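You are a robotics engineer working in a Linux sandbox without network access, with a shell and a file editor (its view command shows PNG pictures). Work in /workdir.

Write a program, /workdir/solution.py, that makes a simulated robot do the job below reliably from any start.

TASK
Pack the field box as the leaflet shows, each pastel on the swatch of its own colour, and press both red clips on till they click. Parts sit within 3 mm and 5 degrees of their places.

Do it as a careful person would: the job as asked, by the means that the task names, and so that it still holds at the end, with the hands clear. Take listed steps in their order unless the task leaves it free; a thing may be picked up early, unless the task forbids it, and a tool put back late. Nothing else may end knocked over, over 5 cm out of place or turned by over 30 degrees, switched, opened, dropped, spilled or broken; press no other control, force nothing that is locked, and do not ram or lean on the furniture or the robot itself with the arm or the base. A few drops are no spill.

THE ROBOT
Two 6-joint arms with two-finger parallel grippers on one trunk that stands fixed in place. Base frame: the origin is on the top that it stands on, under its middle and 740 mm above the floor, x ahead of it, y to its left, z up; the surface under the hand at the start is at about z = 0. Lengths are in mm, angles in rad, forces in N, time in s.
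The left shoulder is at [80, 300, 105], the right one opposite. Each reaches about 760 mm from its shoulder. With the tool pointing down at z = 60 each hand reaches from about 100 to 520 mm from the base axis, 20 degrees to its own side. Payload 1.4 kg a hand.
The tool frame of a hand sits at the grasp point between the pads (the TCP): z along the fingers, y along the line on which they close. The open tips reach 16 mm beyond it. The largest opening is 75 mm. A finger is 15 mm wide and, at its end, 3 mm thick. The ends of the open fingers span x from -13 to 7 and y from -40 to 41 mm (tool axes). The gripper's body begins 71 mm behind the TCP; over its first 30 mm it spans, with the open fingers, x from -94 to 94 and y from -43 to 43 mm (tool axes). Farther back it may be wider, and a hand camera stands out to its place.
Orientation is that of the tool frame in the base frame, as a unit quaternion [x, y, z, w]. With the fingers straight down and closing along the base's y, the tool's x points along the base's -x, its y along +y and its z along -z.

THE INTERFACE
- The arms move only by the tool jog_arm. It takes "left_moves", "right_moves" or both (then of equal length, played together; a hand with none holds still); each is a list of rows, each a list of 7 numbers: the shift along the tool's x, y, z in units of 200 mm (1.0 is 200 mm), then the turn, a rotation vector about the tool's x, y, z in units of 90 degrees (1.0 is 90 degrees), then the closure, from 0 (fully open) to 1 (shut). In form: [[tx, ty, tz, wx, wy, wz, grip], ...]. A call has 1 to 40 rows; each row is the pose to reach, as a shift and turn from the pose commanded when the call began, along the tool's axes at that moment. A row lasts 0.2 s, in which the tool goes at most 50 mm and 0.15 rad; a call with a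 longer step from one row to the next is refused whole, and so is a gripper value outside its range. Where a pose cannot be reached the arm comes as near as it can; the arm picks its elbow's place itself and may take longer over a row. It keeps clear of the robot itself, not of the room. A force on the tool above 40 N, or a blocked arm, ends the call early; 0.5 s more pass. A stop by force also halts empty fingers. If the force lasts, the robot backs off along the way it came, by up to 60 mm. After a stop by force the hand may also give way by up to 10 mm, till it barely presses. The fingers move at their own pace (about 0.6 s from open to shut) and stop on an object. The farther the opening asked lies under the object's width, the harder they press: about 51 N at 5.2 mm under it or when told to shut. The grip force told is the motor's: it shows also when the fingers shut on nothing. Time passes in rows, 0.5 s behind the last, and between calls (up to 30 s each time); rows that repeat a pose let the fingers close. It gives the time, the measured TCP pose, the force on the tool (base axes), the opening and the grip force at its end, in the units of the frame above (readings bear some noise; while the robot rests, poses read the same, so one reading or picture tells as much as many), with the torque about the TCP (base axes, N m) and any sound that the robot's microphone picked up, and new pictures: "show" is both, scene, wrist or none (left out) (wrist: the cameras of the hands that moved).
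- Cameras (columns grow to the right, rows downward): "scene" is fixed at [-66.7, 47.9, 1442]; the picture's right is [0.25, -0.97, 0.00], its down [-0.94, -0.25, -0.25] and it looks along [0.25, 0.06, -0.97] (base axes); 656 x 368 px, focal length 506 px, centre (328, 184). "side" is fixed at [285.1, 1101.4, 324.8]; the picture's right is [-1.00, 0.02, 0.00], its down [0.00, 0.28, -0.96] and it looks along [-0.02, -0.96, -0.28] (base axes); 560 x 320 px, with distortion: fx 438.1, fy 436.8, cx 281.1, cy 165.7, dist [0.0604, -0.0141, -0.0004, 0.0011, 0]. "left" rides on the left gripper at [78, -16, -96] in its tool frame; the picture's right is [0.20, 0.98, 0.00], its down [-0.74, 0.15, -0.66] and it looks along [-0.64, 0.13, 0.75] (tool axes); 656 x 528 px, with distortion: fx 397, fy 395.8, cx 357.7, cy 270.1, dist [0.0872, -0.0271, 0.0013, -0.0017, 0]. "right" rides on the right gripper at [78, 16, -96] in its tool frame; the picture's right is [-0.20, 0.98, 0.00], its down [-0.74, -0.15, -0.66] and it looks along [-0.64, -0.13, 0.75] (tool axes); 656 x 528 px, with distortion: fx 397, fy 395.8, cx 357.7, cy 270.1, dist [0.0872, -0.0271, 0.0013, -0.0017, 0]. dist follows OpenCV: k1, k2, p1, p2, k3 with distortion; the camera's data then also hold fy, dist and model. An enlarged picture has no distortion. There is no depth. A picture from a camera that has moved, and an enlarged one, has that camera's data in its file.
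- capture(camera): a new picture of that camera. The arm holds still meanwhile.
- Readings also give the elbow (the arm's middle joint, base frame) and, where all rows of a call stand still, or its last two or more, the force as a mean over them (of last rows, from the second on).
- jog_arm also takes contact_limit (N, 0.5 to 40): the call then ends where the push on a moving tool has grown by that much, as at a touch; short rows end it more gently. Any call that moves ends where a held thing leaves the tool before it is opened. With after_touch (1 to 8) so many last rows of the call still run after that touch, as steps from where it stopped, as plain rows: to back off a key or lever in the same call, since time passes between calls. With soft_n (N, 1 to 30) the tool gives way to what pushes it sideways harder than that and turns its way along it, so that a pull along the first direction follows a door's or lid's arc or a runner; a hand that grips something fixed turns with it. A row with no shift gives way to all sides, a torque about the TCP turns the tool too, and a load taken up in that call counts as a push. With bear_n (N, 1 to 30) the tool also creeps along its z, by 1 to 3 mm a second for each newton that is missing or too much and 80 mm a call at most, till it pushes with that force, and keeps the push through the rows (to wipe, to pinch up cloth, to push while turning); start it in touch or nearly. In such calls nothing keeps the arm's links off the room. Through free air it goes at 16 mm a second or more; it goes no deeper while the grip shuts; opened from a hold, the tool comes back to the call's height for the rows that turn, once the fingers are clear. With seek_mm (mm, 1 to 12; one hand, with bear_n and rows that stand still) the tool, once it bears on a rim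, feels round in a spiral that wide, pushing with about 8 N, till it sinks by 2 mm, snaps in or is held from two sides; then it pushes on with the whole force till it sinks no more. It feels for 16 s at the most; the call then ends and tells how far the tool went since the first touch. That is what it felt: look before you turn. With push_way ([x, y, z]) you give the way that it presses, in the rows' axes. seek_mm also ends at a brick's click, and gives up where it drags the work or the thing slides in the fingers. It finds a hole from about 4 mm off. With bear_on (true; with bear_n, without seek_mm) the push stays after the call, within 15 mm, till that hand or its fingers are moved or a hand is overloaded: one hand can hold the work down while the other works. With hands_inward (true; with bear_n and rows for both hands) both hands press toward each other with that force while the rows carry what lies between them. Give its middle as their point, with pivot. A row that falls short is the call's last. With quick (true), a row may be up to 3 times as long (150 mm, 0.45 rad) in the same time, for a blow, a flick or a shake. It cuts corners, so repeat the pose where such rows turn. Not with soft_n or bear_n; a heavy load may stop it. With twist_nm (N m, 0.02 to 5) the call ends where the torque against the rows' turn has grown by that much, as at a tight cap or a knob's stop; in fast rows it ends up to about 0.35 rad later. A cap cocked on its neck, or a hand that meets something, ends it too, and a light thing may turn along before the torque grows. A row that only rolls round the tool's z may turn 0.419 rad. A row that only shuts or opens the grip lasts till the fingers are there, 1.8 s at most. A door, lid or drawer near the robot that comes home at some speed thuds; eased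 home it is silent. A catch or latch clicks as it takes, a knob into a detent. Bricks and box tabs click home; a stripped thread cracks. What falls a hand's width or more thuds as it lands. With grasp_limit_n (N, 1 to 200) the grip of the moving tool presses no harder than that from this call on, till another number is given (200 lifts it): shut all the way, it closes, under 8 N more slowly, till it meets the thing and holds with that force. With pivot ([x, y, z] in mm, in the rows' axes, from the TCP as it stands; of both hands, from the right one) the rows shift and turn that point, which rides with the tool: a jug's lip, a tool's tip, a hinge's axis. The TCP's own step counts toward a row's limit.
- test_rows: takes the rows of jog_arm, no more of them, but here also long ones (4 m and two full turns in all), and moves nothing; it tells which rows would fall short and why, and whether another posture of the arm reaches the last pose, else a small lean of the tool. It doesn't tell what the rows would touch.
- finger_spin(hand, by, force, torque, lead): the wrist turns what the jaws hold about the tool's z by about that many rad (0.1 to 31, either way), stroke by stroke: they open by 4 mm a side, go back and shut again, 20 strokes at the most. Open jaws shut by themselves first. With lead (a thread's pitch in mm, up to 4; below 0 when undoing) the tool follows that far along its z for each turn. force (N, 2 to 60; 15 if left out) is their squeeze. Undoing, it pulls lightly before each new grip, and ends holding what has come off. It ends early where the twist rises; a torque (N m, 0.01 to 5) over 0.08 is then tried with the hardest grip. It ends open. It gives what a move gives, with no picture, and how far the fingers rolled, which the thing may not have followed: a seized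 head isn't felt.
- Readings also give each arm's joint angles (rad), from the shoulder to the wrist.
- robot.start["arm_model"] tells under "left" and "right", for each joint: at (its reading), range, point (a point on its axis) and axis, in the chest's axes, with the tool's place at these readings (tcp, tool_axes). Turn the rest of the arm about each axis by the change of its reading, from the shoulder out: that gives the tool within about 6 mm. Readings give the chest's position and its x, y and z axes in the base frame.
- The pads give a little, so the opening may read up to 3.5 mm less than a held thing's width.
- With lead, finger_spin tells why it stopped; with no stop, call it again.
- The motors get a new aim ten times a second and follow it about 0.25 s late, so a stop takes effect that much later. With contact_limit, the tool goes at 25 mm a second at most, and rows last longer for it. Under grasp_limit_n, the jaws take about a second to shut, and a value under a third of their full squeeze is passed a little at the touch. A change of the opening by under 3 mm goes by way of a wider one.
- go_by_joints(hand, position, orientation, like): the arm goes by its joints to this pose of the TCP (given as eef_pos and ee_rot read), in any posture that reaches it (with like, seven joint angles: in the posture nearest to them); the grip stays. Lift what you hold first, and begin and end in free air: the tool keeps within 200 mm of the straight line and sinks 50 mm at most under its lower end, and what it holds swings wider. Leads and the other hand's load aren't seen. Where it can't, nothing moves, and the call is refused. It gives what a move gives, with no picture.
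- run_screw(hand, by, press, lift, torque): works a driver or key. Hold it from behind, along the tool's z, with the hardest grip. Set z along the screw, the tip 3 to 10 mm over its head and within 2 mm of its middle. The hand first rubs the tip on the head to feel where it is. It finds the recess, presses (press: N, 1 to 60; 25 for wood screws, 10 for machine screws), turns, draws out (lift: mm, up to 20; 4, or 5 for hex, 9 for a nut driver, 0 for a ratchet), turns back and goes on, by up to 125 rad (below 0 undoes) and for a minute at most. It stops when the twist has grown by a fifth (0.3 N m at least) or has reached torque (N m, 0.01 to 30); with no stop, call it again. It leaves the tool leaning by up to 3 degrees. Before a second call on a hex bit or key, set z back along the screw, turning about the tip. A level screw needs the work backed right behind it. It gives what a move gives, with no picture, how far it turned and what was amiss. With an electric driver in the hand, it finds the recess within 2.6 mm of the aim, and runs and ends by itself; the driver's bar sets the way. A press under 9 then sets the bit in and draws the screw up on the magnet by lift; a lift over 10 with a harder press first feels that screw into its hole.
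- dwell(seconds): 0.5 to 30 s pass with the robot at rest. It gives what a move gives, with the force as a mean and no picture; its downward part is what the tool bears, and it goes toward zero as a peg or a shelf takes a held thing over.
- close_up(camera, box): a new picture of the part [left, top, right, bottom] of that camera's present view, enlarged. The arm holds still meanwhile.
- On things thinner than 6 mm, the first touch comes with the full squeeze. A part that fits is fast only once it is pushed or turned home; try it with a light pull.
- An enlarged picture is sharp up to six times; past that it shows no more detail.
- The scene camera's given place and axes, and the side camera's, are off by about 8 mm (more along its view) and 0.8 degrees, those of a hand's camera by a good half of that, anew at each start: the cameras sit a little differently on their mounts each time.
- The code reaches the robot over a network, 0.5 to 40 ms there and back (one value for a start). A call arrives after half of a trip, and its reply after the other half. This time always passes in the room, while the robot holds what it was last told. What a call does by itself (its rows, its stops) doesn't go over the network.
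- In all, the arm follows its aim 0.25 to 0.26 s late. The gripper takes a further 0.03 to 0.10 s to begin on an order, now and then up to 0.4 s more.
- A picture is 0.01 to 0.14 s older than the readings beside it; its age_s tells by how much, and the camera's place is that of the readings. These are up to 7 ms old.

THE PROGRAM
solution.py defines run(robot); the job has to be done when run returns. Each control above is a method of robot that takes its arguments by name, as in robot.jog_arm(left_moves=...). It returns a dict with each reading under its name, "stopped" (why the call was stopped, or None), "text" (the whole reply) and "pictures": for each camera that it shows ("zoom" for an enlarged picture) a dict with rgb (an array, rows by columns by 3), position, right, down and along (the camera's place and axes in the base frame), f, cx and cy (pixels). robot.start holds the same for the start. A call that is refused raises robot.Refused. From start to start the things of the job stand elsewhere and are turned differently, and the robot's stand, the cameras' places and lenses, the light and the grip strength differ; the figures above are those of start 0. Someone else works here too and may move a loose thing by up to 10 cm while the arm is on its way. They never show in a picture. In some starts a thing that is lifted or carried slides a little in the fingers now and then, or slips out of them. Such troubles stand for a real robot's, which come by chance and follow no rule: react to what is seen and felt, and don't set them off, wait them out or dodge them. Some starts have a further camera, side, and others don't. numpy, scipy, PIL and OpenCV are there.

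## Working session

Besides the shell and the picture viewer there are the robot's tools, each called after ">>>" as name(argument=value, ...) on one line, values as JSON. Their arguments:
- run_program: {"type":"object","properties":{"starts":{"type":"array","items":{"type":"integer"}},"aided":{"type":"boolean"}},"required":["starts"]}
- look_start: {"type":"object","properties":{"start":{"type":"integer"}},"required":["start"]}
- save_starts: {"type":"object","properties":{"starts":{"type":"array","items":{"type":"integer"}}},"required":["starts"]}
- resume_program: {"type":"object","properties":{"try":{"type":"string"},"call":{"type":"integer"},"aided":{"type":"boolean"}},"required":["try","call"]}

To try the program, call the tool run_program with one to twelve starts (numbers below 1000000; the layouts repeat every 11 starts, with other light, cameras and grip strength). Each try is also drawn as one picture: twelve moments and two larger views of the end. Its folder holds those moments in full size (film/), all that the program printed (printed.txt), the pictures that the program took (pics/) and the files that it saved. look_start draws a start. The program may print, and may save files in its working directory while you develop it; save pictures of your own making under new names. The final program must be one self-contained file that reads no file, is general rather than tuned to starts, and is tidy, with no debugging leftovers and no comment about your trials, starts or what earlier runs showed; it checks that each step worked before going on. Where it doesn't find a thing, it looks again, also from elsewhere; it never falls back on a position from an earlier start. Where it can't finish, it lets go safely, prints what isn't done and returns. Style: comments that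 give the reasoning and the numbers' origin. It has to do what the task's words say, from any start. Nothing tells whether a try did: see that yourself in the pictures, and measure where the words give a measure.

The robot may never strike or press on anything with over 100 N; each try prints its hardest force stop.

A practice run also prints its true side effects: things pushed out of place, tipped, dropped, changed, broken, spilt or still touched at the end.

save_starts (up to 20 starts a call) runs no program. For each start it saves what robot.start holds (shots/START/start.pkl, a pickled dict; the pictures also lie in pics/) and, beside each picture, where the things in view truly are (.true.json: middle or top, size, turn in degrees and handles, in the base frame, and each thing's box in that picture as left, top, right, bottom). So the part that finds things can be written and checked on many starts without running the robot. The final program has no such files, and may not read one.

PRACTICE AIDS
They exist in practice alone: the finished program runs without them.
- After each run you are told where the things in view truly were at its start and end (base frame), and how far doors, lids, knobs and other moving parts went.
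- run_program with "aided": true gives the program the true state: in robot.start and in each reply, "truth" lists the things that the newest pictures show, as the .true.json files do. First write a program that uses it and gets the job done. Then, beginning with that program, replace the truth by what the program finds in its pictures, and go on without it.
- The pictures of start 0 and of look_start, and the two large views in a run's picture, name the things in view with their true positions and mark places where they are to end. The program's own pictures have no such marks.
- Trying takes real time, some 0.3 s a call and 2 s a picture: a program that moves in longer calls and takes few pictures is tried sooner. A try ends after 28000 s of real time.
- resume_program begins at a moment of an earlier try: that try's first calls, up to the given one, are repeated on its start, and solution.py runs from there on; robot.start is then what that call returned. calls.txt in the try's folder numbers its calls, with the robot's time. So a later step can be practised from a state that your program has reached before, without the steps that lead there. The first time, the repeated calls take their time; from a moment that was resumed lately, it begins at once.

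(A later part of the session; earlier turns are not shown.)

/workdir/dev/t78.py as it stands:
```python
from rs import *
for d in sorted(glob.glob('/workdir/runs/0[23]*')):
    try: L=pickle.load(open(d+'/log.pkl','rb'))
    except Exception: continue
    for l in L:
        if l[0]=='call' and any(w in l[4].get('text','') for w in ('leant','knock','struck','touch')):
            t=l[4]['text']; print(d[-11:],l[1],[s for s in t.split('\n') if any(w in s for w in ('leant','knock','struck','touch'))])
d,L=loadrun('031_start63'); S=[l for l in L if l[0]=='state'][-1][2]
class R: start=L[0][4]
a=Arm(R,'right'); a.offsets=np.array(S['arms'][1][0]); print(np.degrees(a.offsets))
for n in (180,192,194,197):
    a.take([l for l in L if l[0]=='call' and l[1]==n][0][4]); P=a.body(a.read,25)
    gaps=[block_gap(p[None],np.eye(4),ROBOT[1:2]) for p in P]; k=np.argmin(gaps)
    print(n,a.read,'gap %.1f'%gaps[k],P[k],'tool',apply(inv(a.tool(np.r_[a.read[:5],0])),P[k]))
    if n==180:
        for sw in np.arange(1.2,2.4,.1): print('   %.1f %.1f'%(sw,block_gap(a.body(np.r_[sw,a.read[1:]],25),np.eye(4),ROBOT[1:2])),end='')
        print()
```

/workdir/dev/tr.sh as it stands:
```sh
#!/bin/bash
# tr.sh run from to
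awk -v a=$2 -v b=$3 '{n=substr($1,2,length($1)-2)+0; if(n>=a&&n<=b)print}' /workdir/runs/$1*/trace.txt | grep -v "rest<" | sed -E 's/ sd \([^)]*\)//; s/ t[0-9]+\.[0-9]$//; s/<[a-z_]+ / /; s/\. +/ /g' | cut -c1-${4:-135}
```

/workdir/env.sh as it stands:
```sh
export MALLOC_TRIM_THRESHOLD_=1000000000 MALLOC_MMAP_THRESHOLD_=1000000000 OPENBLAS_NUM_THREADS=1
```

>>> run_program(starts=[90,112,87,88,89,91,92,93])

```text
start 90: the program ran to its end; ended at 1359 s after 477 calls; force stops 0; side effects: none; picture: runs/036_start90/film.png
truly, at the start (base frame, mm): field box middle [239.0, 104.0, 33.0], turned 176.0 degrees; chunky pastel middle [400.0, 111.0, 17.0], turned -94.0 degrees; chunky pastel middle [457.0, -8.0, 17.0], turned -90.0 degrees; chunky pastel middle [553.0, -50.0, 9.0], turned -180.0 degrees; chunky pastel middle [179.0, -132.0, 9.0], turned 79.0 degrees; chunky pastel middle [491.0, 199.0, 17.0], turned -57.0 degrees; chunky pastel middle [330.0, -9.0, 17.0], turned 80.0 degrees; chunky pastel middle [500.0, 36.0, 17.0], turned 105.0 degrees; chunky pastel middle [488.0, -176.0, 17.0], turned 143.0 degrees; chunky pastel middle [256.0, -13.0, 17.0], turned 48.0 degrees; chunky pastel middle [377.0, -72.0, 17.0], turned -169.0 degrees; chunky pastel middle [288.0, -95.0, 17.0], turned -67.0 degrees; chunky pastel middle [473.0, -102.0, 17.0], turned -150.0 degrees; foam-lined cover middle [332.0, 281.0, 22.0], turned 90.0 degrees; foam-lined cover middle [355.0, 450.0, 22.0], turned 0.0 degrees; foam-lined cover middle [463.0, 450.0, 22.0], turned 0.0 degrees
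truly, at the end (base frame, mm): field box middle [226.0, 95.0, 26.0], turned 174.0 degrees; chunky pastel middle [315.0, 69.0, 28.0], turned 174.0 degrees; chunky pastel middle [319.0, 101.0, 28.0], turned -7.0 degrees; chunky pastel middle [324.0, 134.0, 28.0], turned 173.0 degrees; chunky pastel middle [221.0, 46.0, 27.0], turned -6.0 degrees; chunky pastel middle [225.0, 78.0, 27.0], turned 173.0 degrees; chunky pastel middle [227.0, 112.0, 27.0], turned -7.0 degrees; chunky pastel middle [129.0, 56.0, 26.0], turned 172.0 degrees; chunky pastel middle [133.0, 88.0, 26.0], turned 174.0 degrees; chunky pastel middle [137.0, 123.0, 26.0], turned 174.0 degrees; chunky pastel middle [141.0, 155.0, 26.0], turned 174.0 degrees; foam-lined cover middle [226.0, 94.0, 49.0], turned -7.0 degrees; foam-lined cover middle [316.0, 85.0, 51.0], turned -7.0 degrees; foam-lined cover middle [135.0, 105.0, 48.0], turned -6.0 degrees; divider middle [271.0, 90.0, 31.0], turned 174.0 degrees; divider middle [180.0, 100.0, 29.0], turned -6.0 degrees
Setback: the box is not where it was
All is packed, and both clips have clicked.
calls 477 real 1619 cpu 197

start 112: the program ran to its end; ended at 1471 s after 522 calls; force stops 0; side effects: none; picture: runs/036_start112/film.png
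truly, at the start (base frame, mm): field box middle [239.0, 104.0, 33.0], turned 176.0 degrees; chunky pastel middle [400.0, 111.0, 17.0], turned -94.0 degrees; chunky pastel middle [457.0, -8.0, 17.0], turned -90.0 degrees; chunky pastel middle [553.0, -50.0, 9.0], turned -180.0 degrees; chunky pastel middle [179.0, -132.0, 9.0], turned 79.0 degrees; chunky pastel middle [491.0, 199.0, 17.0], turned -57.0 degrees; chunky pastel middle [330.0, -9.0, 17.0], turned 80.0 degrees; chunky pastel middle [500.0, 36.0, 17.0], turned 105.0 degrees; chunky pastel middle [488.0, -176.0, 17.0], turned 143.0 degrees; chunky pastel middle [256.0, -13.0, 17.0], turned 48.0 degrees; chunky pastel middle [377.0, -72.0, 17.0], turned -169.0 degrees; chunky pastel middle [288.0, -95.0, 17.0], turned -67.0 degrees; chunky pastel middle [473.0, -102.0, 17.0], turned -150.0 degrees; foam-lined cover middle [332.0, 281.0, 22.0], turned 90.0 degrees; foam-lined cover middle [355.0, 450.0, 22.0], turned 0.0 degrees; foam-lined cover middle [463.0, 450.0, 22.0], turned 0.0 degrees
truly, at the end (base frame, mm): field box middle [236.0, 97.0, 27.0], turned 172.0 degrees; chunky pastel middle [325.0, 69.0, 28.0], turned 172.0 degrees; chunky pastel middle [330.0, 100.0, 28.0], turned 173.0 degrees; chunky pastel middle [334.0, 133.0, 28.0], turned 173.0 degrees; chunky pastel middle [228.0, 48.0, 27.0], turned -8.0 degrees; chunky pastel middle [234.0, 80.0, 27.0], turned 172.0 degrees; chunky pastel middle [238.0, 114.0, 27.0], turned -8.0 degrees; chunky pastel middle [242.0, 145.0, 27.0], turned 173.0 degrees; chunky pastel middle [137.0, 60.0, 26.0], turned 172.0 degrees; chunky pastel middle [147.0, 125.0, 26.0], turned 172.0 degrees; chunky pastel middle [152.0, 158.0, 26.0], turned 173.0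 degrees; foam-lined cover middle [326.0, 83.0, 51.0], turned -8.0 degrees; foam-lined cover middle [145.0, 108.0, 48.0], turned -8.0 degrees; foam-lined cover middle [236.0, 96.0, 50.0], turned -8.0 degrees; divider middle [281.0, 91.0, 31.0], turned 172.0 degrees; divider middle [190.0, 103.0, 29.0], turned -8.0 degrees
Setback: the left arm was stopped: stopped in row 9 (left hand): the held thing left the tool; the commanded pose is now the measured one
Setback: the right arm was stopped: stopped in row 9 (right hand): the held thing left the tool; the commanded pose is now the measured one
Setback: the right arm was stopped: stopped in row 8 (right hand): the held thing left the tool; the commanded pose is now the measured one
Setback: the left arm was stopped: stopped in row 7 (left hand): the held thing left the tool; the commanded pose is now the measured one
All is packed, and both clips have clicked.
calls 522 real 1692 cpu 226

start 87: the program ran to its end; ended at 1182 s after 433 calls; force stops 0; side effects: none; picture: runs/036_start87/film.png
truly, at the start (base frame, mm): field box middle [297.0, 200.0, 28.0], turned -90.0 degrees; chunky pastel middle [494.0, 220.0, 17.0], turned -172.0 degrees; chunky pastel middle [454.0, -55.0, 17.0], turned -43.0 degrees; chunky pastel middle [485.0, 151.0, 17.0], turned -133.0 degrees; chunky pastel middle [477.0, 57.0, 17.0], turned -131.0 degrees; chunky pastel middle [227.0, -7.0, 17.0], turned 85.0 degrees; chunky pastel middle [381.0, -88.0, 17.0], turned 41.0 degrees; chunky pastel middle [467.0, -168.0, 17.0], turned -170.0 degrees; chunky pastel middle [108.0, 2.0, 9.0], turned 85.0 degrees; chunky pastel middle [136.0, 102.0, 9.0], turned 64.0 degrees; chunky pastel middle [346.0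, -29.0, 17.0], turned 13.0 degrees; chunky pastel middle [138.0, -64.0, 9.0], turned 23.0 degrees; chunky pastel middle [177.0, -126.0, 13.0], turned -139.0 degrees; foam-lined cover middle [172.0, 488.0, 20.0], turned 90.0 degrees; foam-lined cover middle [355.0, 450.0, 22.0], turned 0.0 degrees; foam-lined cover middle [463.0, 450.0, 22.0], turned 0.0 degrees
truly, at the end (base frame, mm): field box middle [326.0, 190.0, 28.0], turned -90.0 degrees; chunky pastel middle [375.0, 282.0, 29.0], turned -91.0 degrees; chunky pastel middle [343.0, 282.0, 29.0], turned 89.0 degrees; chunky pastel middle [309.0, 282.0, 29.0], turned -91.0 degrees; chunky pastel middle [277.0, 281.0, 29.0], turned -91.0 degrees; chunky pastel middle [375.0, 189.0, 29.0], turned 90.0 degrees; chunky pastel middle [342.0, 191.0, 29.0], turned -89.0 degrees; chunky pastel middle [310.0, 190.0, 29.0], turned -90.0 degrees; chunky pastel middle [276.0, 189.0, 29.0], turned 89.0 degrees; chunky pastel middle [375.0, 97.0, 29.0], turned 89.0 degrees; chunky pastel middle [341.0, 98.0, 29.0], turned -90.0 degrees; chunky pastel middle [308.0, 97.0, 29.0], turned 90.0 degrees; chunky pastel middle [276.0, 99.0, 29.0], turned 89.0 degrees; foam-lined cover middle [326.0, 283.0, 51.0], turned 90.0 degrees; foam-lined cover middle [325.0, 191.0, 51.0], turned 90.0 degrees; foam-lined cover middle [326.0, 98.0, 51.0], turned -90.0 degrees
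Setback: the box was moved meanwhile
All is packed, and both clips have clicked.
calls 433 real 1509 cpu 159

start 88: the program ran to its end; ended at 1307 s after 515 calls; force stops 0; side effects: none; picture: runs/036_start88/film.png
truly, at the start (base frame, mm): field box middle [297.0, 200.0, 28.0], turned -90.0 degrees; chunky pastel middle [101.0, 142.0, 9.0], turned -115.0 degrees; chunky pastel middle [529.0, -118.0, 13.0], turned -141.0 degrees; chunky pastel middle [68.0, -122.0, 9.0], turned -10.0 degrees; chunky pastel middle [438.0, -190.0, 17.0], turned 169.0 degrees; chunky pastel middle [343.0, 14.0, 17.0], turned 66.0 degrees; chunky pastel middle [348.0, -70.0, 17.0], turned 179.0 degrees; chunky pastel middle [462.0, -120.0, 17.0], turned -45.0 degrees; chunky pastel middle [260.0, -95.0, 17.0], turned 122.0 degrees; chunky pastel middle [454.0, -13.0, 17.0], turned -41.0 degrees; chunky pastel middle [133.0, 61.0, 9.0], turned 129.0 degrees; chunky pastel middle [491.0, 101.0, 17.0], turned -64.0 degrees; chunky pastel middle [153.0, -61.0, 9.0], turned -86.0 degrees; foam-lined cover middle [183.0, 495.0, 21.0], turned -44.0 degrees; foam-lined cover middle [355.0, 450.0, 22.0], turned 0.0 degrees; foam-lined cover middle [463.0, 450.0, 22.0], turned 0.0 degrees
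truly, at the end (base frame, mm): field box middle [296.0, 196.0, 28.0], turned -91.0 degrees; chunky pastel middle [314.0, 287.0, 29.0], turned -91.0 degrees; chunky pastel middle [280.0, 289.0, 29.0], turned 89.0 degrees; chunky pastel middle [247.0, 288.0, 29.0], turned 89.0 degrees; chunky pastel middle [312.0, 195.0, 29.0], turned 89.0 degrees; chunky pastel middle [280.0, 196.0, 29.0], turned -91.0 degrees; chunky pastel middle [246.0, 195.0, 29.0], turned 89.0 degrees; chunky pastel middle [345.0, 104.0, 29.0], turned -91.0 degrees; chunky pastel middle [278.0, 103.0, 29.0], turned -90.0 degrees; foam-lined cover middle [294.0, 105.0, 51.0], turned -91.0 degrees; foam-lined cover middle [296.0, 196.0, 51.0], turned 89.0 degrees; foam-lined cover middle [297.0, 287.0, 51.0], turned 90.0 degrees; divider middle [296.0, 242.0, 32.0], turned 89.0 degrees; divider middle [295.0, 150.0, 32.0], turned 89.0 degrees; spring clip middle [295.0, 150.0, 49.0], turned -91.0 degrees; spring clip middle [296.0, 242.0, 49.0], turned 89.0 degrees
Setback: the yellow pastel is not where it was
Setback: the left arm was stopped: out of reach
All is packed, and both clips have clicked.
calls 515 real 1613 cpu 172

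start 89: the program ran to its end; ended at 1102 s after 418 calls; force stops 0; side effects: none; picture: runs/036_start89/film.png
truly, at the start (base frame, mm): field box middle [297.0, 200.0, 28.0], turned -90.0 degrees; chunky pastel middle [116.0, 53.0, 9.0], turned 161.0 degrees; chunky pastel middle [655.0, -69.0, 9.0], turned -120.0 degrees; chunky pastel middle [313.0, -8.0, 17.0], turned -93.0 degrees; chunky pastel middle [494.0, 24.0, 17.0], turned 133.0 degrees; chunky pastel middle [475.0, 120.0, 17.0], turned 69.0 degrees; chunky pastel middle [369.0, 22.0, 17.0], turned -6.0 degrees; chunky pastel middle [168.0, -40.0, 9.0], turned -97.0 degrees; chunky pastel middle [177.0, 167.0, 9.0], turned 105.0 degrees; chunky pastel middle [266.0, -1.0, 17.0], turned 64.0 degrees; chunky pastel middle [239.0, -77.0, 17.0], turned -81.0 degrees; chunky pastel middle [576.0, -61.0, 9.0], turned -17.0 degrees; chunky pastel middle [194.0, -145.0, 16.0], turned -146.0 degrees; foam-lined cover middle [177.0, 455.0, 20.0], turned -131.0 degrees; foam-lined cover middle [355.0, 450.0, 22.0], turned 0.0 degrees; foam-lined cover middle [463.0, 450.0, 22.0], turned 0.0 degrees
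truly, at the end (base frame, mm): field box middle [297.0, 200.0, 28.0], turned -90.0 degrees; chunky pastel middle [347.0, 291.0, 28.0], turned 90.0 degrees; chunky pastel middle [248.0, 292.0, 29.0], turned -90.0 degrees; chunky pastel middle [347.0, 199.0, 29.0], turned 89.0 degrees; chunky pastel middle [280.0, 199.0, 29.0], turned -91.0 degrees; chunky pastel middle [347.0, 107.0, 29.0], turned 89.0 degrees; chunky pastel middle [314.0, 109.0, 29.0], turned -90.0 degrees; chunky pastel middle [281.0, 108.0, 29.0], turned 90.0 degrees; chunky pastel middle [248.0, 109.0, 29.0], turned 90.0 degrees; foam-lined cover middle [296.0, 107.0, 51.0], turned 90.0 degrees; foam-lined cover middle [296.0, 292.0, 51.0], turned 90.0 degrees; foam-lined cover middle [298.0, 199.0, 51.0], turned -90.0 degrees; divider middle [296.0, 246.0, 32.0], turned 90.0 degrees; divider middle [297.0, 154.0, 32.0], turned 90.0 degrees; spring clip middle [297.0, 154.0, 49.0], turned -90.0 degrees; spring clip middle [297.0, 246.0, 49.0], turned -90.0 degrees
Setback: the left arm was stopped: stopped in row 7 (left hand): the held thing left the tool; the commanded pose is now the measured one
All is packed, and both clips have clicked.
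calls 418 real 1402 cpu 136

start 91: the program ran to its end; ended at 1127 s after 403 calls; force stops 0; side effects: none; picture: runs/036_start91/film.png
truly, at the start (base frame, mm): field box middle [297.0, 200.0, 28.0], turned -90.0 degrees; chunky pastel middle [350.0, -90.0, 17.0], turned 35.0 degrees; chunky pastel middle [177.0, 10.0, 8.0], turned 88.0 degrees; chunky pastel middle [93.0, 147.0, 9.0], turned -78.0 degrees; chunky pastel middle [435.0, -156.0, 17.0], turned -3.0 degrees; chunky pastel middle [348.0, 19.0, 17.0], turned 150.0 degrees; chunky pastel middle [442.0, -100.0, 17.0], turned -100.0 degrees; chunky pastel middle [481.0, 84.0, 17.0], turned -148.0 degrees; chunky pastel middle [319.0, -142.0, 17.0], turned 1.0 degrees; chunky pastel middle [510.0, -28.0, 17.0], turned -96.0 degrees; chunky pastel middle [148.0, 163.0, 9.0], turned 77.0 degrees; chunky pastel middle [451.0, -8.0, 17.0], turned 94.0 degrees; chunky pastel middle [183.0, -86.0, 14.0], turned -154.0 degrees; foam-lined cover middle [176.0, 476.0, 20.0], turned 13.0 degrees; foam-lined cover middle [355.0, 450.0, 22.0], turned 0.0 degrees; foam-lined cover middle [463.0, 450.0, 22.0], turned 0.0 degrees
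truly, at the end (base frame, mm): field box middle [297.0, 200.0, 28.0], turned -90.0 degrees; chunky pastel middle [347.0, 292.0, 29.0], turned -91.0 degrees; chunky pastel middle [314.0, 291.0, 28.0], turned 90.0 degrees; chunky pastel middle [248.0, 291.0, 29.0], turned -90.0 degrees; chunky pastel middle [346.0, 199.0, 29.0], turned 89.0 degrees; chunky pastel middle [313.0, 200.0, 29.0], turned -90.0 degrees; chunky pastel middle [281.0, 200.0, 29.0], turned -91.0 degrees; chunky pastel middle [248.0, 201.0, 29.0], turned 90.0 degrees; chunky pastel middle [346.0, 107.0, 29.0], turned 90.0 degrees; chunky pastel middle [313.0, 107.0, 29.0], turned 89.0 degrees; chunky pastel middle [281.0, 109.0, 29.0], turned 90.0 degrees; chunky pastel middle [248.0, 108.0, 29.0], turned -90.0 degrees; foam-lined cover middle [298.0, 200.0, 51.0], turned 90.0 degrees; foam-lined cover middle [298.0, 293.0, 51.0], turned 90.0 degrees; foam-lined cover middle [297.0, 108.0, 51.0], turned -91.0 degrees; divider middle [297.0, 246.0, 32.0], turned -90.0 degrees
All is packed, and both clips have clicked.
calls 403 real 1359 cpu 123

start 92: the program ran to its end; ended at 1294 s after 488 calls; force stops 0; side effects: none; picture: runs/036_start92/film.png
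truly, at the start (base frame, mm): field box middle [297.0, 200.0, 28.0], turned -90.0 degrees; chunky pastel middle [240.0, -107.0, 17.0], turned -164.0 degrees; chunky pastel middle [409.0, 252.0, 17.0], turned -92.0 degrees; chunky pastel middle [114.0, 131.0, 9.0], turned -18.0 degrees; chunky pastel middle [150.0, -80.0, 9.0], turned -65.0 degrees; chunky pastel middle [332.0, -85.0, 17.0], turned -157.0 degrees; chunky pastel middle [603.0, -93.0, 9.0], turned 68.0 degrees; chunky pastel middle [457.0, -1.0, 17.0], turned -25.0 degrees; chunky pastel middle [69.0, -139.0, 9.0], turned -128.0 degrees; chunky pastel middle [248.0, 24.0, 17.0], turned -159.0 degrees; chunky pastel middle [87.0, 51.0, 9.0], turned 150.0 degrees; chunky pastel middle [491.0, 257.0, 17.0], turned 154.0 degrees; chunky pastel middle [450.0, -220.0, 13.0], turned -135.0 degrees; foam-lined cover middle [247.0, 450.0, 22.0], turned 0.0 degrees; foam-lined cover middle [355.0, 450.0, 22.0], turned 0.0 degrees; foam-lined cover middle [463.0, 450.0, 22.0], turned 0.0 degrees
truly, at the end (base frame, mm): field box middle [297.0, 200.0, 28.0], turned -90.0 degrees; chunky pastel middle [346.0, 291.0, 29.0], turned -91.0 degrees; chunky pastel middle [281.0, 291.0, 29.0], turned -91.0 degrees; chunky pastel middle [248.0, 292.0, 29.0], turned 90.0 degrees; chunky pastel middle [313.0, 199.0, 29.0], turned -90.0 degrees; chunky pastel middle [281.0, 199.0, 29.0], turned -90.0 degrees; chunky pastel middle [248.0, 199.0, 29.0], turned -91.0 degrees; chunky pastel middle [347.0, 108.0, 29.0], turned -90.0 degrees; chunky pastel middle [314.0, 107.0, 29.0], turned 89.0 degrees; chunky pastel middle [281.0, 107.0, 29.0], turned 90.0 degrees; chunky pastel middle [248.0, 108.0, 29.0], turned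 -90.0 degrees; foam-lined cover middle [297.0, 293.0, 51.0], turned 90.0 degrees; foam-lined cover middle [297.0, 200.0, 51.0], turned 90.0 degrees; foam-lined cover middle [296.0, 107.0, 51.0], turned -90.0 degrees; divider middle [298.0, 246.0, 32.0], turned -90.0 degrees; divider middle [296.0, 154.0, 32.0], turned 90.0 degrees
Setback: the left arm was stopped: stopped in row 9 (left hand): the held thing left the tool; the commanded pose is now the measured one
Setback: the left arm was stopped: stopped in row 8 (left hand): the held thing left the tool; the commanded pose is now the measured one
Setback: the left arm was stopped: stopped in row 7 (left hand): the held thing left the tool; the commanded pose is now the measured one
All is packed, and both clips have clicked.
calls 488 real 1574 cpu 189

start 93: the program ran to its end; ended at 1131 s after 429 calls; force stops 0; side effects: none; picture: runs/036_start93/film.png
truly, at the start (base frame, mm): field box middle [297.0, 200.0, 28.0], turned -90.0 degrees; chunky pastel middle [43.0, 119.0, 9.0], turned 89.0 degrees; chunky pastel middle [457.0, -8.0, 17.0], turned -90.0 degrees; chunky pastel middle [342.0, -90.0, 17.0], turned -48.0 degrees; chunky pastel middle [90.0, -114.0, 9.0], turned 127.0 degrees; chunky pastel middle [605.0, -55.0, 9.0], turned 9.0 degrees; chunky pastel middle [280.0, -31.0, 17.0], turned -51.0 degrees; chunky pastel middle [201.0, -13.0, 17.0], turned -24.0 degrees; chunky pastel middle [445.0, -178.0, 17.0], turned 52.0 degrees; chunky pastel middle [529.0, -101.0, 13.0], turned 176.0 degrees; chunky pastel middle [488.0, 72.0, 17.0], turned 76.0 degrees; chunky pastel middle [468.0, 148.0, 17.0], turned 96.0 degrees; chunky pastel middle [110.0, 154.0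, 9.0], turned 129.0 degrees; foam-lined cover middle [162.0, 469.0, 20.0], turned -61.0 degrees; foam-lined cover middle [355.0, 450.0, 22.0], turned 0.0 degrees; foam-lined cover middle [463.0, 450.0, 22.0], turned 0.0 degrees
truly, at the end (base frame, mm): field box middle [297.0, 200.0, 28.0], turned -90.0 degrees; chunky pastel middle [346.0, 291.0, 29.0], turned -89.0 degrees; chunky pastel middle [314.0, 291.0, 29.0], turned -91.0 degrees; chunky pastel middle [281.0, 291.0, 29.0], turned -90.0 degrees; chunky pastel middle [248.0, 292.0, 29.0], turned 90.0 degrees; chunky pastel middle [314.0, 199.0, 29.0], turned -91.0 degrees; chunky pastel middle [281.0, 200.0, 29.0], turned -91.0 degrees; chunky pastel middle [247.0, 199.0, 29.0], turned -91.0 degrees; chunky pastel middle [347.0, 108.0, 29.0], turned 89.0 degrees; chunky pastel middle [313.0, 108.0, 29.0], turned -90.0 degrees; chunky pastel middle [280.0, 108.0, 29.0], turned -90.0 degrees; chunky pastel middle [248.0, 109.0, 29.0], turned 91.0 degrees; foam-lined cover middle [297.0, 200.0, 51.0], turned 90.0 degrees; foam-lined cover middle [296.0, 292.0, 51.0], turned 90.0 degrees; foam-lined cover middle [296.0, 108.0, 51.0], turned -90.0 degrees; divider middle [298.0, 154.0, 32.0], turned 90.0 degrees
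Setback: the green pastel is not where it was
All is packed, and both clips have clicked.
calls 429 real 1333 cpu 131
```

```bash
cd /workdir/dev; . ../env.sh; cat ov.sh; ./ov.sh 036 2>/dev/null | cut -c1-170 | head -80; python3 t78.py 2>/dev/null | tail -5
```

```text
#!/bin/bash
# overview of a run: setbacks, surveys with missing parts, sounds, doubtful seats
for r in "$@"; do for d in /workdir/runs/$r*; do echo "== $(basename $d) $(tail -2 $d/printed.txt | tr '\n' ' ' | cut -c1-150)"; awk '/SETBACK|SOUND|Traceback|Error|MISSED|HUNT/ {print substr($0,1,110)} /survey box/ && !/missing \[\]/ && !/divider 1.*divider 2.*pink/ {print substr($0,1,140)} /SEATED/ {if ($NF>1.9) print}' $d/trace.txt; done; done
== 036_start112 All is packed, and both clips have clicked. calls 522 real 1692 cpu 226 
[37] survey box [236.8 102.   15.6] 175.3 missing ['yellow pastel']
[159] SETBACK the left arm was stopped: stopped in row 9 (left hand): the held thing left the tool; the comman
[253] SETBACK the right arm was stopped: stopped in row 9 (right hand): the held thing left the tool; the comm
[307] MISSED green pastel 3.5 9.7
[324] SETBACK the right arm was stopped: stopped in row 8 (right hand): the held thing left the tool; the comm
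[395] SETBACK the left arm was stopped: stopped in row 7 (left hand): the held thing left the tool; the comman
== 036_start87 All is packed, and both clips have clicked. calls 433 real 1509 cpu 159 
[34] SETBACK the box was moved meanwhile
[106] MISSED divider 2 1.8 10.9
== 036_start88 All is packed, and both clips have clicked. calls 515 real 1613 cpu 172 
[165] SETBACK the yellow pastel is not where it was
[186] SETBACK the left arm was stopped: out of reach
[374] MISSED white pastel 0.8 5.3
[377] MISSED white pastel 0.7 5.4
[380] MISSED white pastel 2.6 8.6
== 036_start89 All is packed, and both clips have clicked. calls 418 real 1402 cpu 136 
[137] SETBACK the left arm was stopped: stopped in row 7 (left hand): the held thing left the tool; the comman
== 036_start90 All is packed, and both clips have clicked. calls 477 real 1619 cpu 197 
[444] SETBACK the box is not where it was
[462] MISSED clip 2 15.2 15.3
== 036_start91 All is packed, and both clips have clicked. calls 403 real 1359 cpu 123 
[258] MISSED grey pastel 1.1 9.4
== 036_start92 All is packed, and both clips have clicked. calls 488 real 1574 cpu 189 
[106] SETBACK the left arm was stopped: stopped in row 9 (left hand): the held thing left the tool; the comman
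[131] MISSED orange pastel 3.3 7.5
[134] MISSED orange pastel 4.8 8.5
[150] SETBACK the left arm was stopped: stopped in row 8 (left hand): the held thing left the tool; the comman
[173] SETBACK the left arm was stopped: stopped in row 7 (left hand): the held thing left the tool; the comman
[243] MISSED blue pastel 2.0 5.4
[245] MISSED blue pastel 1.9 5.4
[247] MISSED blue pastel 2.5 6.6
== 036_start93 All is packed, and both clips have clicked. calls 429 real 1333 cpu 131 
[194] SETBACK the green pastel is not where it was
180 [ 1.85 -0.17  2.24  1.35 -0.23  0.73] gap 64.5 [ 15.56 -77.07 103.5 ] tool [-97.55   1.9  -46.  ]
   1.2 82.4   1.3 75.7   1.4 70.3   1.5 65.7   1.6 64.5   1.7 64.5   1.8 64.5   1.9 64.5   2.0 65.1   2.1 66.8   2.2 70.4   2.3 73.6
192 [ 2.23 -0.16  2.24  1.32 -0.23  0.73] gap 65.2 [  24.21 -133.38   71.81] tool [-26.8  -36.24  13.  ]
194 [ 2.21 -0.04  2.37  1.07 -0.22  0.75] gap 20.1 [-76.39 -93.46  50.61] tool [-103.2     4.15  -55.  ]
197 [ 2.04 -0.14  2.19  1.35 -0.22  0.76] gap 61.0 [  50.63 -122.45   79.66] tool [-27.75 -36.68  13.  ]
```

```bash
cd /workdir/dev; . ../env.sh; ./tr.sh 036_start88 158 200 170; echo; ./tr.sh 036_start88 368 395 150
```

```text
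[159] l grip None at [307 291 45.] w25.2 f0
[160] l rise n3 at [305 292 85.] err (-2.1 0.4 -2.1 | 0.1 -0.2 -0.0) F [-2 -0 -2.] w25.2 t455
[161] l inspect n22 at [307 292 87.] err (0.2 -0.0 -0.1 | -0.1 0.1 -0.1) F [-2 -0 -0.] w74.7 t461
[161]   fit see_box sup 0.71 n732 d (-1.0 -1.4 1.4 | 0.4 -0.2 -0.3)
[161]   fit see_box sup 0.74 n726 d (-1.0 -1.3 5.2 | 0.7 -0.2 -0.3)
[161]   fit see_box sup 0.75 n730 d (-1.0 -1.4 1.3 | 0.7 -0.2 -0.3)
[161]   fit see_box sup 0.77 n728 d (-0.9 -1.6 -2.2 | 0.6 -0.5 -0.4)
[161]   fit inspect sup 1.00 n50 d (0.5 0.1 -0.1 | 0.2 0.1 -0.2)
[161]   fit inspect sup 1.00 n50 d (0.6 0.6 -0.6 | 1.1 0.1 -0.4)
[161] SEATED orange pastel 0.6
[161] PACK yellow pastel
[162] CHOOSE yellow pastel left at [ 96 145 0.] side 0 pitch 0 cost 0.0 open 31 room 6.0
[164] l approach n21 at [ 96 146 85.] err (0.1 1.8 -1.0 | 0.0 0.0 -0.0) F [-1 0 -1.] w31.5 t469
[164]   fit sight sup 0.93 n54 d (1.0 0.6 1.1 | -0.0 -1.6 0.4)
[165] l close_in n10 at [ 96 143 43.] err (-0.2 -0.8 1.4 | -0.2 -0.0 -0.2) F [ 0 -1 -2.] w31.5 t471
[165]   fit sight sup 0.00 n75 d (0.0 0.0 0.0 | -0.0 0.0 -0.0)
[165]   fit sight sup 0.00 n56 d (0.0 0.0 0.0 | -0.0 0.0 -0.0)
[165] SETBACK the yellow pastel is not where it was
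[174] survey box [292 201 7.8] -90.1 missing []
[174] PACK yellow pastel
[175]   REFUSED l [ 23 189 24.] left hand would fall short: row 21, 22, 23, 24, 25, 26 (row 21: the arm would meet the robot's body; short by 
[176]   REFUSED l [ 24 188 24.] left hand would fall short: row 21, 22, 23, 24, 25, 26 (row 21: the arm would meet the robot's body; short by 
[177]   REFUSED l [ 18 178 23.] left hand would fall short: row 20, 21, 22, 23, 24, 25, 26 (row 20: the arm would meet the robot's body; short
[178]   REFUSED l [ 23 189 24.] left hand would fall short: row 21, 22, 23, 24, 25, 26 (row 21: the arm would meet the robot's body; short by 
[179]   REFUSED l [ 23 187 24.] left hand would fall short: row 20, 21, 22, 23, 24, 25, 26 (row 20: the arm would meet the robot's body; short
[180] CHOOSE yellow pastel left at [ 22 191 0.] side 0 pitch 0 cost 12.7 open 42 room -1.0
[183] l approach n47 at [ 26 188 93.] err (-0.1 -0.2 -0.2 | 0.1 -0.1 0.1) F [ 1 -0 0.] w42.3 t507
[183]   fit sight sup 1.00 n69 d (1.7 -0.9 2.8 | 2.4 -1.6 -1.1)
[184] l close_in n11 at [ 24 187 42.] err (0.5 -0.7 -0.0 | 0.0 -0.0 -0.0) F [-1 1 -0.] w42.3 t510
[184]   fit sight sup 1.00 n65 d (0.1 1.3 0.6 | 1.2 -1.3 0.3)
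[186] SETBACK the left arm was stopped: out of reach
[186] l close_in n11 at [ 25 188 41.] err (-0.3 -0.3 14.3 | 0.1 0.3 0.0) F [-0 0 -0.] w42.3 t512
[186] EDGE left 1
[188] l edge_away n2 at [ 25 188 41.] err (-0.1 0.0 -0.0 | 0.0 -0.0 -0.1) F [-0 -0 -0.] w42.3 t513

[368] l close_in n10 at [442 -9 53.] err (0.4 -2.1 3.8 | -0.2 -0.3 -0.1) F [-0 2 0.] w32.1 t957
[368]   fit sight sup 0.86 n75 d (-0.8 0.2 1.1 | 0.1 0.0 0.1)
[369] l close_in n11 at [441 -5 31.] err (-0.1 1.1 -3.4 | 0.1 0.2 0.1) F [-1 1 -0.] w32.1 t960
[371] l grip 15 at [440 -5 33.] w16.5 f10
[372] l insert n23 at [337 116 91.] err (-1.3 0.7 -1.6 | 0.2 0.3 -0.0) F [-0 -0 -0.] w16.5 t968
[372]   fit fit_within sup 0.85 n28 d (0.3 -0.0 1.5 | 0.0 -0.4 0.1)
[372]   fit fit_within sup 0.85 n28 d (-0.3 -0.1 2.0 | 0.1 -0.1 0.1)
[372]   fit see_box sup 0.87 n510 d (0.2 1.3 -1.7 | -0.3 -0.3 -0.2)
[373] l lower n11 at [340 115 53.] err (0.1 -0.8 0.8 | 0.0 -0.0 0.1) F [ 0 -1 -0.] w16.5 t971
[373]   fit fit_within sup 0.91 n28 d (0.2 -0.1 1.9 | 0.1 -0.5 0.1)
[373]   fit see_box sup 0.78 n443 d (0.8 -0.5 -1.2 | -0.1 -0.2 0.0)
[374] l lower n20 at [340 115 46.] err (0.8 0.6 6.7 | 0.2 -0.9 0.0) F [-0 -0 2.] w16.5 t976
[374]   fit fit_within sup 0.89 n28 d (0.7 -0.1 1.8 | -0.0 -0.4 0.2)
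[374]   fit fit_within sup 0.89 n28 d (0.5 -0.1 2.0 | 0.0 -0.4 0.2)
[374]   fit see_box sup 0.77 n349 d (-0.4 1.0 -1.1 | -0.0 -0.2 0.4)
[374] MISSED white pastel 0.8 5.3
[375] l lower n9 at [341 116 51.] err (0.6 0.0 -1.0 | -0.1 0.0 -0.3) F [-0 -0 0.] w16.4 t978
[375]   fit fit_within sup 0.83 n28 d (0.5 -0.0 1.7 | 0.1 -0.7 -0.0)
[375]   fit fit_within sup 0.83 n31 d (0.1 -0.1 2.1 | 0.1 -0.7 -0.0)
[375]   fit see_box sup 0.75 n377 d (0.5 -0.6 -1.2 | -0.0 -0.1 -0.2)
[376] l lower n9 at [339 116 52.] err (-0.4 0.5 0.2 | -0.0 -0.1 -0.0) F [-1 0 -2.] w16.4 t981
[376]   fit fit_within sup 0.97 n28 d (0.1 -0.1 2.0 | 0.2 -0.7 0.2)
[376]   fit see_box sup 0.77 n403 d (-0.2 0.7 -1.2 | -0.1 -0.3 -0.2)
[377] l lower n20 at [340 116 45.] err (0.0 0.9 6.4 | 0.3 -0.5 0.3) F [-0 -2 4.] w16.4 t986
[377]   fit fit_within sup 0.89 n28 d (0.6 -0.1 1.9 | 0.1 -0.4 0.2)
[377]   fit fit_within sup 0.89 n28 d (0.3 -0.1 2.1 | 0.1 -0.3 0.2)
[377]   fit see_box sup 0.79 n351 d (-0.7 0.4 -1.5 | -0.1 -0.3 0.1)
[377] MISSED white pastel 0.7 5.4
[378] l lower n9 at [341 117 53.] err (0.7 0.4 1.2 | 0.0 -0.1 -0.1) F [-1 1 1.] w16.4 t988
[378]   fit fit_within sup 0.87 n28 d (0.6 -0.0 1.7 | 0.1 -0.8 -0.0)
[378]   fit fit_within sup 0.81 n31 d (0.1 -0.1 2.1 | 0.1 -0.7 0.0)
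[378]   fit see_box sup 0.74 n383 d (0.9 -0.5 -1.0 | 0.0 -0.1 -0.0)
[379] l lower n9 at [339 114 52.] err (-1.0 -0.7 -0.1 | 0.0 0.1 0.2) F [ 0 -0 -1.] w16.4 t991
[379]   fit fit_within sup 0.99 n28 d (0.1 -0.1 2.0 | 0.1 -0.7 0.2)
[379]   fit see_box sup 0.79 n440 d (-0.2 -0.5 -0.8 | -0.0 -0.2 -0.1)
[380] l lower n20 at [342 114 48.] err (2.2 -0.6 8.4 | 0.2 -1.2 0.1) F [ 0 -1 5.] w16.4 t996
[380]   fit fit_within sup 0.89 n28 d (0.4 0.0 2.2 | 0.2 -1.7 0.1)
[380]   fit fit_within sup 0.86 n30 d (-0.0 -0.1 2.8 | 0.2 -1.7 0.2)
[380]   fit see_box sup 0.77 n368 d (-0.3 0.3 -1.7 | -0.0 -0.3 0.2)
[380] MISSED white pastel 2.6 8.6
[381] l set_down n16 at [296 22 89.] err (0.6 -0.2 -0.8 | -0.2 -0.0 0.2) F [ 0 -0 -0.] w16.4 t1001
[381]   fit fit_within sup 0.95 n28 d (0.5 0.0 2.1 | 0.3 -1.9 0.2)
[382] l set_down n8 at [296 20 30.] err (1.3 -2.0 5.3 | -0.2 -0.1 0.2) F [-0 -1 2.] w16.4 t1003
[384] l grip None at [296 20 28.] w25.7 f0
[385] l rise n4 at [295 22 84.] err (-0.5 0.2 -1.6 | 0.1 0.2 -0.0) F [-0 1 -0.] w25.7 t1006
[386] CHOOSE white pastel left at [295 10 8.] side 0 pitch 0 cost 0.0 open 31 room 39.3
[387] l approach n10 at [295 11 86.] err (-0.1 -0.3 0.5 | -0.0 0.0 0.1) F [ 1 -1 1.] w31.5 t1009
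[387]   fit sight sup 0.82 n54 d (3.2 0.9 1.6 | -0.2 -0.9 -0.0)
[388] l close_in n10 at [296 7 50.] err (-0.0 -0.9 0.1 | 0.2 -0.1 -0.3) F [-0 0 1.] w31.5 t1012
[388]   fit sight sup 0.82 n54 d (-0.4 -0.1 0.2 | -0.0 0.0 -0.0)
[389] l close_in n11 at [296 9 35.] err (-0.2 0.0 0.9 | -0.2 0.1 0.2) F [ 0 1 -1.] w31.5 t1014
[391] l grip 15 at [296 9 35.] w16.3 f13
[392] l insert n16 at [340 106 96.] err (0.0 1.9 0.3 | -0.0 -0.0 -0.2) F [0 0 0.] w16.3 t1021
[392]   fit fit_within sup 0.80 n38 d (-0.9 0.0 0.3 | 0.3 -0.2 -0.0)
[392]   fit fit_within sup 0.83 n38 d (-1.2 -0.0 0.7 | 0.3 -0.1 0.0)
[392]   fit see_box sup 0.86 n476 d (-1.1 0.0 -0.5 | -0.2 -0.2 -0.3)
[393] l lower n11 at [339 103 57.] err (-0.6 -1.6 -0.1 | 0.2 0.1 0.0) F [ 0 -0 -1.] w16.3 t1024
[393]   fit fit_within sup 0.93 n39 d (-0.6 0.0 0.4 | 0.2 -0.6 -0.1)
[393]   fit see_box sup 0.82 n396 d (0.5 -0.3 -1.0 | -0.1 -0.3 -0.1)
[394] l lower n20 at [340 105 45.] err (0.9 0.9 1.7 | -0.5 -0.3 0.2) F [-1 1 2.] w16.3 t1029
[394]   fit fit_within sup 0.79 n39 d (-0.8 -0.3 0.6 | -0.4 -0.2 0.2)
[394]   fit fit_within sup 0.77 n39 d (-1.7 -0.3 1.7 | -0.4 0.5 0.5)
[394]   fit see_box sup 0.82 n362 d (0.4 0.5 -1.0 | -0.0 -0.4 0.0)
[394] LOWER white pastel 1.4 0.5
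```

```bash
cd /workdir/dev; . ../env.sh; ./tr.sh 036_start90 436 477 170; echo; ./tr.sh 036_start93 188 200 170
```

```text
[437] r approach n28 at [ 295 -179 94.] err (1.0 -0.1 0.8 | -0.1 -0.1 -0.2) F [-1 1 0.] w64.5 t1250
[437]   fit sight sup 0.70 n221 d (0.6 -1.9 1.9 | 0.0 0.2 0.4)
[438] r close_in n10 at [ 295 -181 64.] err (-0.6 0.7 -0.2 | -0.0 0.0 0.2) F [-0 0 1.] w64.5 t1253
[438]   fit sight sup 0.75 n214 d (0.1 0.0 0.1 | -0.3 0.1 0.1)
[439] r close_in n11 at [ 295 -181 46.] err (-0.1 0.2 -0.2 | 0.0 -0.2 0.0) F [-0 -1 0.] w64.5 t1256
[441] r grip 45 at [ 295 -180 46.] w49.3 f42
[443] r insert n20 at [189 99 114.] err (0.3 0.9 -2.3 | 0.0 0.4 -0.0) F [1 2 0.] w49.3 t1266
[443]   fit fit_within sup 0.93 n199 d (0.1 1.2 -0.4 | -1.3 -0.2 -0.1)
[443]   fit see_box sup 0.65 n580 d (8.0 -5.6 0.8 | -0.0 -0.4 -0.4)
[443]   fit see_box sup 0.36 n578 d (0.0 0.4 1.5 | -0.2 0.1 -0.7)
[443]   fit see_box sup 0.57 n562 d (9.3 -7.0 1.8 | -0.5 0.9 -0.7)
[443]   fit see_box sup 0.67 n584 d (7.9 -5.5 0.8 | -1.5 -0.5 -1.2)
[443]   fit see_box sup 0.70 n582 d (6.5 -3.4 0.2 | -2.1 -2.6 -1.5)
[444] r lower n11 at [189 99 86.] err (1.0 -1.2 1.2 | -0.3 -0.4 -0.0) F [-0 -1 -1.] w49.3 t1270
[444]   fit fit_within sup 0.88 n199 d (0.1 1.2 -0.3 | -1.4 -0.0 -0.0)
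[444]   fit fit_within sup 0.88 n199 d (0.1 1.2 -0.3 | -1.5 -0.0 -0.0)
[444]   fit see_box sup 0.43 n350 d (2.5 4.9 0.7 | 0.1 -0.0 2.0)
[444]   fit see_box sup 0.25 n415 d (-0.7 1.0 1.3 | -0.0 -0.0 -0.8)
[444] SETBACK the box is not where it was
[446] r grip None at [190 98 86.] w49.3 f41
[454] PACK clip 2
[457] r insert n33 at [189 98 116.] err (-1.2 0.2 -1.1 | -0.2 0.2 -0.2) F [ 0 -0 -1.] w49.3 t1303
[457]   fit fit_within sup 0.90 n199 d (0.0 1.1 -0.2 | -1.5 -0.0 -0.0)
[457]   fit fit_within sup 0.90 n199 d (0.0 1.1 -0.2 | -1.5 -0.0 -0.1)
[457]   fit see_box sup 0.68 n579 d (8.8 -5.1 0.4 | 0.1 -0.5 -0.2)
[457]   fit see_box sup 0.39 n555 d (1.9 -0.6 -0.8 | 0.0 -0.2 -0.4)
[457]   fit see_box sup 0.56 n562 d (10.1 -6.6 1.5 | -0.0 1.0 -0.3)
[457]   fit see_box sup 0.66 n582 d (8.9 -5.2 0.2 | -1.3 -0.5 -1.1)
[457]   fit see_box sup 0.70 n580 d (7.1 -3.3 0.0 | -0.6 -2.7 -0.7)
[458] r lower n11 at [186 102 81.] err (2.8 -2.2 1.7 | -0.3 -0.6 0.0) F [ 0 -1 0.] w49.3 t1307
[458]   fit fit_within sup 0.92 n200 d (0.0 1.1 -0.2 | -1.4 -0.1 -0.1)
[458]   fit see_box sup 0.40 n354 d (4.9 -1.3 1.4 | 0.1 -0.2 -0.3)
[458]   fit see_box sup 0.34 n404 d (-1.1 -0.2 1.9 | -0.1 -0.1 -0.7)
[458]   fit see_box sup 0.35 n358 d (3.7 -1.5 4.3 | -0.8 0.8 -1.5)
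[458]   fit see_box sup 0.52 n362 d (5.0 7.6 0.9 | 1.5 -0.9 0.2)
[458]   fit see_box sup 0.43 n391 d (-4.0 1.8 1.6 | -3.7 -0.1 -1.1)
[459] r lower n9 at [184 102 81.] err (6.4 2.4 0.9 | 0.5 -1.3 -0.1) F [ 1 -0 -0.] w49.3 t1310
[459]   fit fit_within sup 0.92 n198 d (-0.1 0.9 -0.1 | -1.4 0.0 -0.1)
[459]   fit see_box sup 0.45 n357 d (7.1 0.5 0.1 | 0.1 -0.1 0.8)
[459]   fit see_box sup 0.41 n353 d (0.7 0.3 0.1 | -0.0 -0.1 0.8)
[459]   fit see_box sup 0.41 n403 d (-7.4 0.3 4.1 | 1.4 1.4 1.5)
[459]   fit see_box sup 0.54 n357 d (8.3 0.5 -0.0 | 0.5 -1.1 0.3)
[459]   fit see_box sup 0.51 n360 d (4.5 -2.3 1.4 | 0.9 0.4 1.0)
[460] r lower n9 at [181 100 82.] err (11.9 2.0 2.3 | 0.8 -2.6 -0.2) F [ 4 0 -1.] w49.3 t1313
[460]   fit fit_within sup 0.97 n199 d (0.0 1.0 -0.1 | -1.4 -0.0 -0.1)
[460]   fit see_box sup 0.52 n356 d (1.5 -0.1 0.6 | 0.1 -0.8 0.2)
[460]   fit see_box sup 0.44 n362 d (0.7 0.0 0.1 | 0.1 -0.1 0.6)
[460]   fit see_box sup 0.49 n352 d (-0.4 0.1 3.9 | 0.9 0.8 1.0)
[460]   fit see_box sup 0.52 n361 d (1.8 0.1 -0.0 | 0.5 -1.2 0.0)
[460]   fit see_box sup 0.54 n359 d (-3.2 -3.5 3.4 | 1.2 0.9 0.9)
[461] r lower n9 at [178 99 84.] err (10.5 1.0 3.8 | 0.2 -3.0 -0.1) F [ 3 -0 -0.] w49.3 t1317
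[461]   fit fit_within sup 0.96 n199 d (0.0 0.9 -0.1 | -1.5 -0.0 -0.0)
[461]   fit see_box sup 0.51 n365 d (1.6 0.7 0.4 | 0.2 -0.8 -0.0)
[461]   fit see_box sup 0.45 n370 d (0.5 0.6 0.4 | 0.0 -0.0 0.4)
[461]   fit see_box sup 0.47 n353 d (-0.3 1.0 3.5 | 0.8 0.8 0.8)
[461]   fit see_box sup 0.52 n364 d (1.9 0.9 -0.3 | 0.6 -1.2 -0.2)
[461]   fit see_box sup 0.53 n366 d (-3.0 -2.5 3.2 | 1.4 0.9 0.7)
[462] r lower n13 at [177 100 72.] err (11.1 2.8 13.8 | 1.2 -3.8 -0.1) F [4 3 5.] w49.3 t1321
[462]   fit fit_within sup 0.98 n200 d (0.1 1.3 -0.5 | -1.3 -0.1 -0.2)
[462]   fit see_box sup 0.53 n344 d (1.7 -0.3 0.2 | 0.1 -0.4 0.0)
[462]   fit see_box sup 0.53 n339 d (1.7 -0.3 0.2 | 0.1 -0.4 0.0)
[462] MISSED clip 2 15.2 15.3
[463] r lower n10 at [173 99 82.] err (9.4 1.0 2.3 | 0.1 -2.8 0.1) F [ 3 0 -0.] w49.3 t1324
[463]   fit fit_within sup 0.98 n199 d (-0.0 1.0 -0.1 | -1.5 -0.0 -0.1)
[463]   fit see_box sup 0.48 n354 d (2.2 2.1 0.7 | 0.2 -0.1 1.0)
[463]   fit see_box sup 0.33 n366 d (0.2 -0.3 -1.1 | 0.1 -0.3 0.2)
[463]   fit see_box sup 0.44 n354 d (4.9 5.0 -1.0 | 1.0 -0.7 0.7)
[463]   fit see_box sup 0.52 n357 d (-2.0 2.4 -0.2 | -0.2 -2.4 -0.0)
[463]   fit see_box sup 0.55 n360 d (-1.3 -1.4 3.8 | 1.3 0.8 1.4)
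[464] r lower n9 at [153 98 88.] err (-10.4 -1.8 1.8 | -0.4 0.7 0.2) F [ 1 -0 0.] w49.3 t1327
[464]   fit fit_within sup 0.94 n197 d (-0.1 1.1 -0.2 | -1.4 -0.0 -0.1)
[464]   fit see_box sup 0.47 n566 d (0.0 4.1 -0.1 | 0.2 -1.2 -0.9)
[464]   fit see_box sup 0.37 n573 d (-1.0 0.7 0.8 | 0.3 0.0 -0.9)
[464]   fit see_box sup 0.62 n528 d (-8.0 4.8 4.0 | -0.6 1.0 -1.5)
[464]   fit see_box sup 0.62 n526 d (-6.2 4.5 -1.7 | -0.8 -2.6 -1.5)
[464]   fit see_box sup 0.48 n561 d (-4.4 0.5 3.1 | 1.6 0.5 -0.2)
[465] r lower n9 at [164 96 83.] err (-6.2 2.8 5.0 | 0.9 0.9 0.9) F [-0 0 2.] w49.3 t1331
[465]   fit fit_within sup 0.93 n198 d (0.0 1.0 -0.1 | -1.5 -0.0 -0.0)
[465]   fit see_box sup 0.60 n579 d (-0.8 -0.9 0.5 | 0.2 -0.9 0.3)
[465]   fit see_box sup 0.52 n529 d (-0.9 -0.7 0.3 | 0.4 -0.2 0.6)
[465]   fit see_box sup 0.56 n530 d (1.6 1.0 -0.0 | 1.2 -0.4 0.8)
[465]   fit see_box sup 0.59 n579 d (-0.4 -1.0 -0.1 | 0.4 -1.5 0.3)
[465]   fit see_box sup 0.63 n578 d (-1.0 -1.8 -2.5 | -0.8 -2.9 -0.4)
[466] r lower n9 at [170 95 84.] err (-3.5 0.9 3.5 | 0.8 0.7 0.1) F [-0 -0 3.] w49.3 t1334
[466]   fit fit_within sup 0.87 n198 d (0.0 1.1 -0.2 | -1.5 -0.0 -0.0)
[466]   fit fit_within sup 0.87 n198 d (0.1 1.1 -0.2 | -1.5 -0.0 -0.0)
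[466]   fit see_box sup 0.60 n550 d (0.4 0.7 0.1 | 0.3 -1.0 -0.1)
[466]   fit see_box sup 0.50 n489 d (-0.3 0.3 0.7 | 0.4 -0.1 0.3)
[466]   fit see_box sup 0.59 n489 d (-0.4 0.2 4.8 | 1.8 0.7 0.9)
[466]   fit see_box sup 0.62 n548 d (0.8 0.6 -0.4 | 0.5 -1.6 -0.2)
[466]   fit see_box sup 0.72 n484 d (-4.3 -3.0 3.1 | 0.7 -1.1 -0.1)
[467] r lower n13 at [179 99 68.] err (0.6 1.2 2.9 | 0.4 -0.1 -0.0) F [-0 3 6.] w49.3 t1338 HEARD snap
[467] LOWER clip 2 1.5 2.0
[469] r grip None at [179 98 67.] w58.3 f0
[470] r press n8 at [179 98 66.] err (0.0 0.7 16.1 | 0.7 -0.5 0.1) F [-2 3 12.] w58.0 t1342
[471] r press n3 at [180 97 66.] err (0.7 -0.2 0.8 | -0.3 -0.3 0.0) F [-1 -1 3.] w58.0 t1343
[473] r grip None at [180 97 66.] w58.0 f0
[474] r rise n3 at [180 91 87.] err (1.6 -6.1 -8.1 | -2.3 0.1 -0.3) F [ 0 -2 -2.] w58.0 t1346

[188] l rise n3 at [318 205 89.] err (-0.1 -0.5 -0.2 | 0.2 -0.1 0.1) F [-0 -1 -1.] w25.1 t536
[189] l inspect n22 at [319 205 89.] err (-0.0 -0.2 0.6 | 0.2 0.0 0.2) F [-1 1 -0.] w75.0 t542
[189]   fit see_box sup 0.82 n838 d (1.1 -1.8 0.2 | 0.2 0.2 -0.3)
[189]   fit see_box sup 0.81 n837 d (1.1 -1.8 4.0 | 0.3 0.2 -0.3)
[189]   fit see_box sup 0.81 n837 d (1.1 -1.8 0.0 | 0.3 0.2 -0.3)
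[189]   fit see_box sup 0.82 n835 d (1.1 -1.8 -3.9 | 0.3 0.2 -0.3)
[189]   fit inspect sup 0.89 n50 d (0.6 0.4 0.3 | -0.1 0.2 -0.2)
[189]   fit inspect sup 0.90 n50 d (0.7 1.2 -0.8 | 0.9 0.7 -0.2)
[189] SEATED teal pastel 0.9
[189] PACK green pastel
[191] CHOOSE green pastel right at [609 -50 0.] side 180 pitch -30 cost 11.7 open 34 room 12.7
[193] r approach n30 at [593 -55 91.] err (-0.1 -1.9 2.4 | -0.0 -0.2 -0.1) F [-1 -0 1.] w33.4 t554
[193]   fit sight sup 0.98 n54 d (2.1 0.5 -3.5 | -0.0 -0.2 -0.2)
[194] r close_in n11 at [590 -53 34.] err (-1.1 1.5 -0.7 | 0.0 0.2 0.1) F [-6 -3 -1.] w33.4 t557
[194]   fit sight sup 0.00 n75 d (0.0 0.0 0.0 | 0.0 0.0 0.0)
[194]   fit sight sup 0.00 n45 d (0.0 0.0 0.0 | 0.0 0.0 -0.0)
[194] SETBACK the green pastel is not where it was
```

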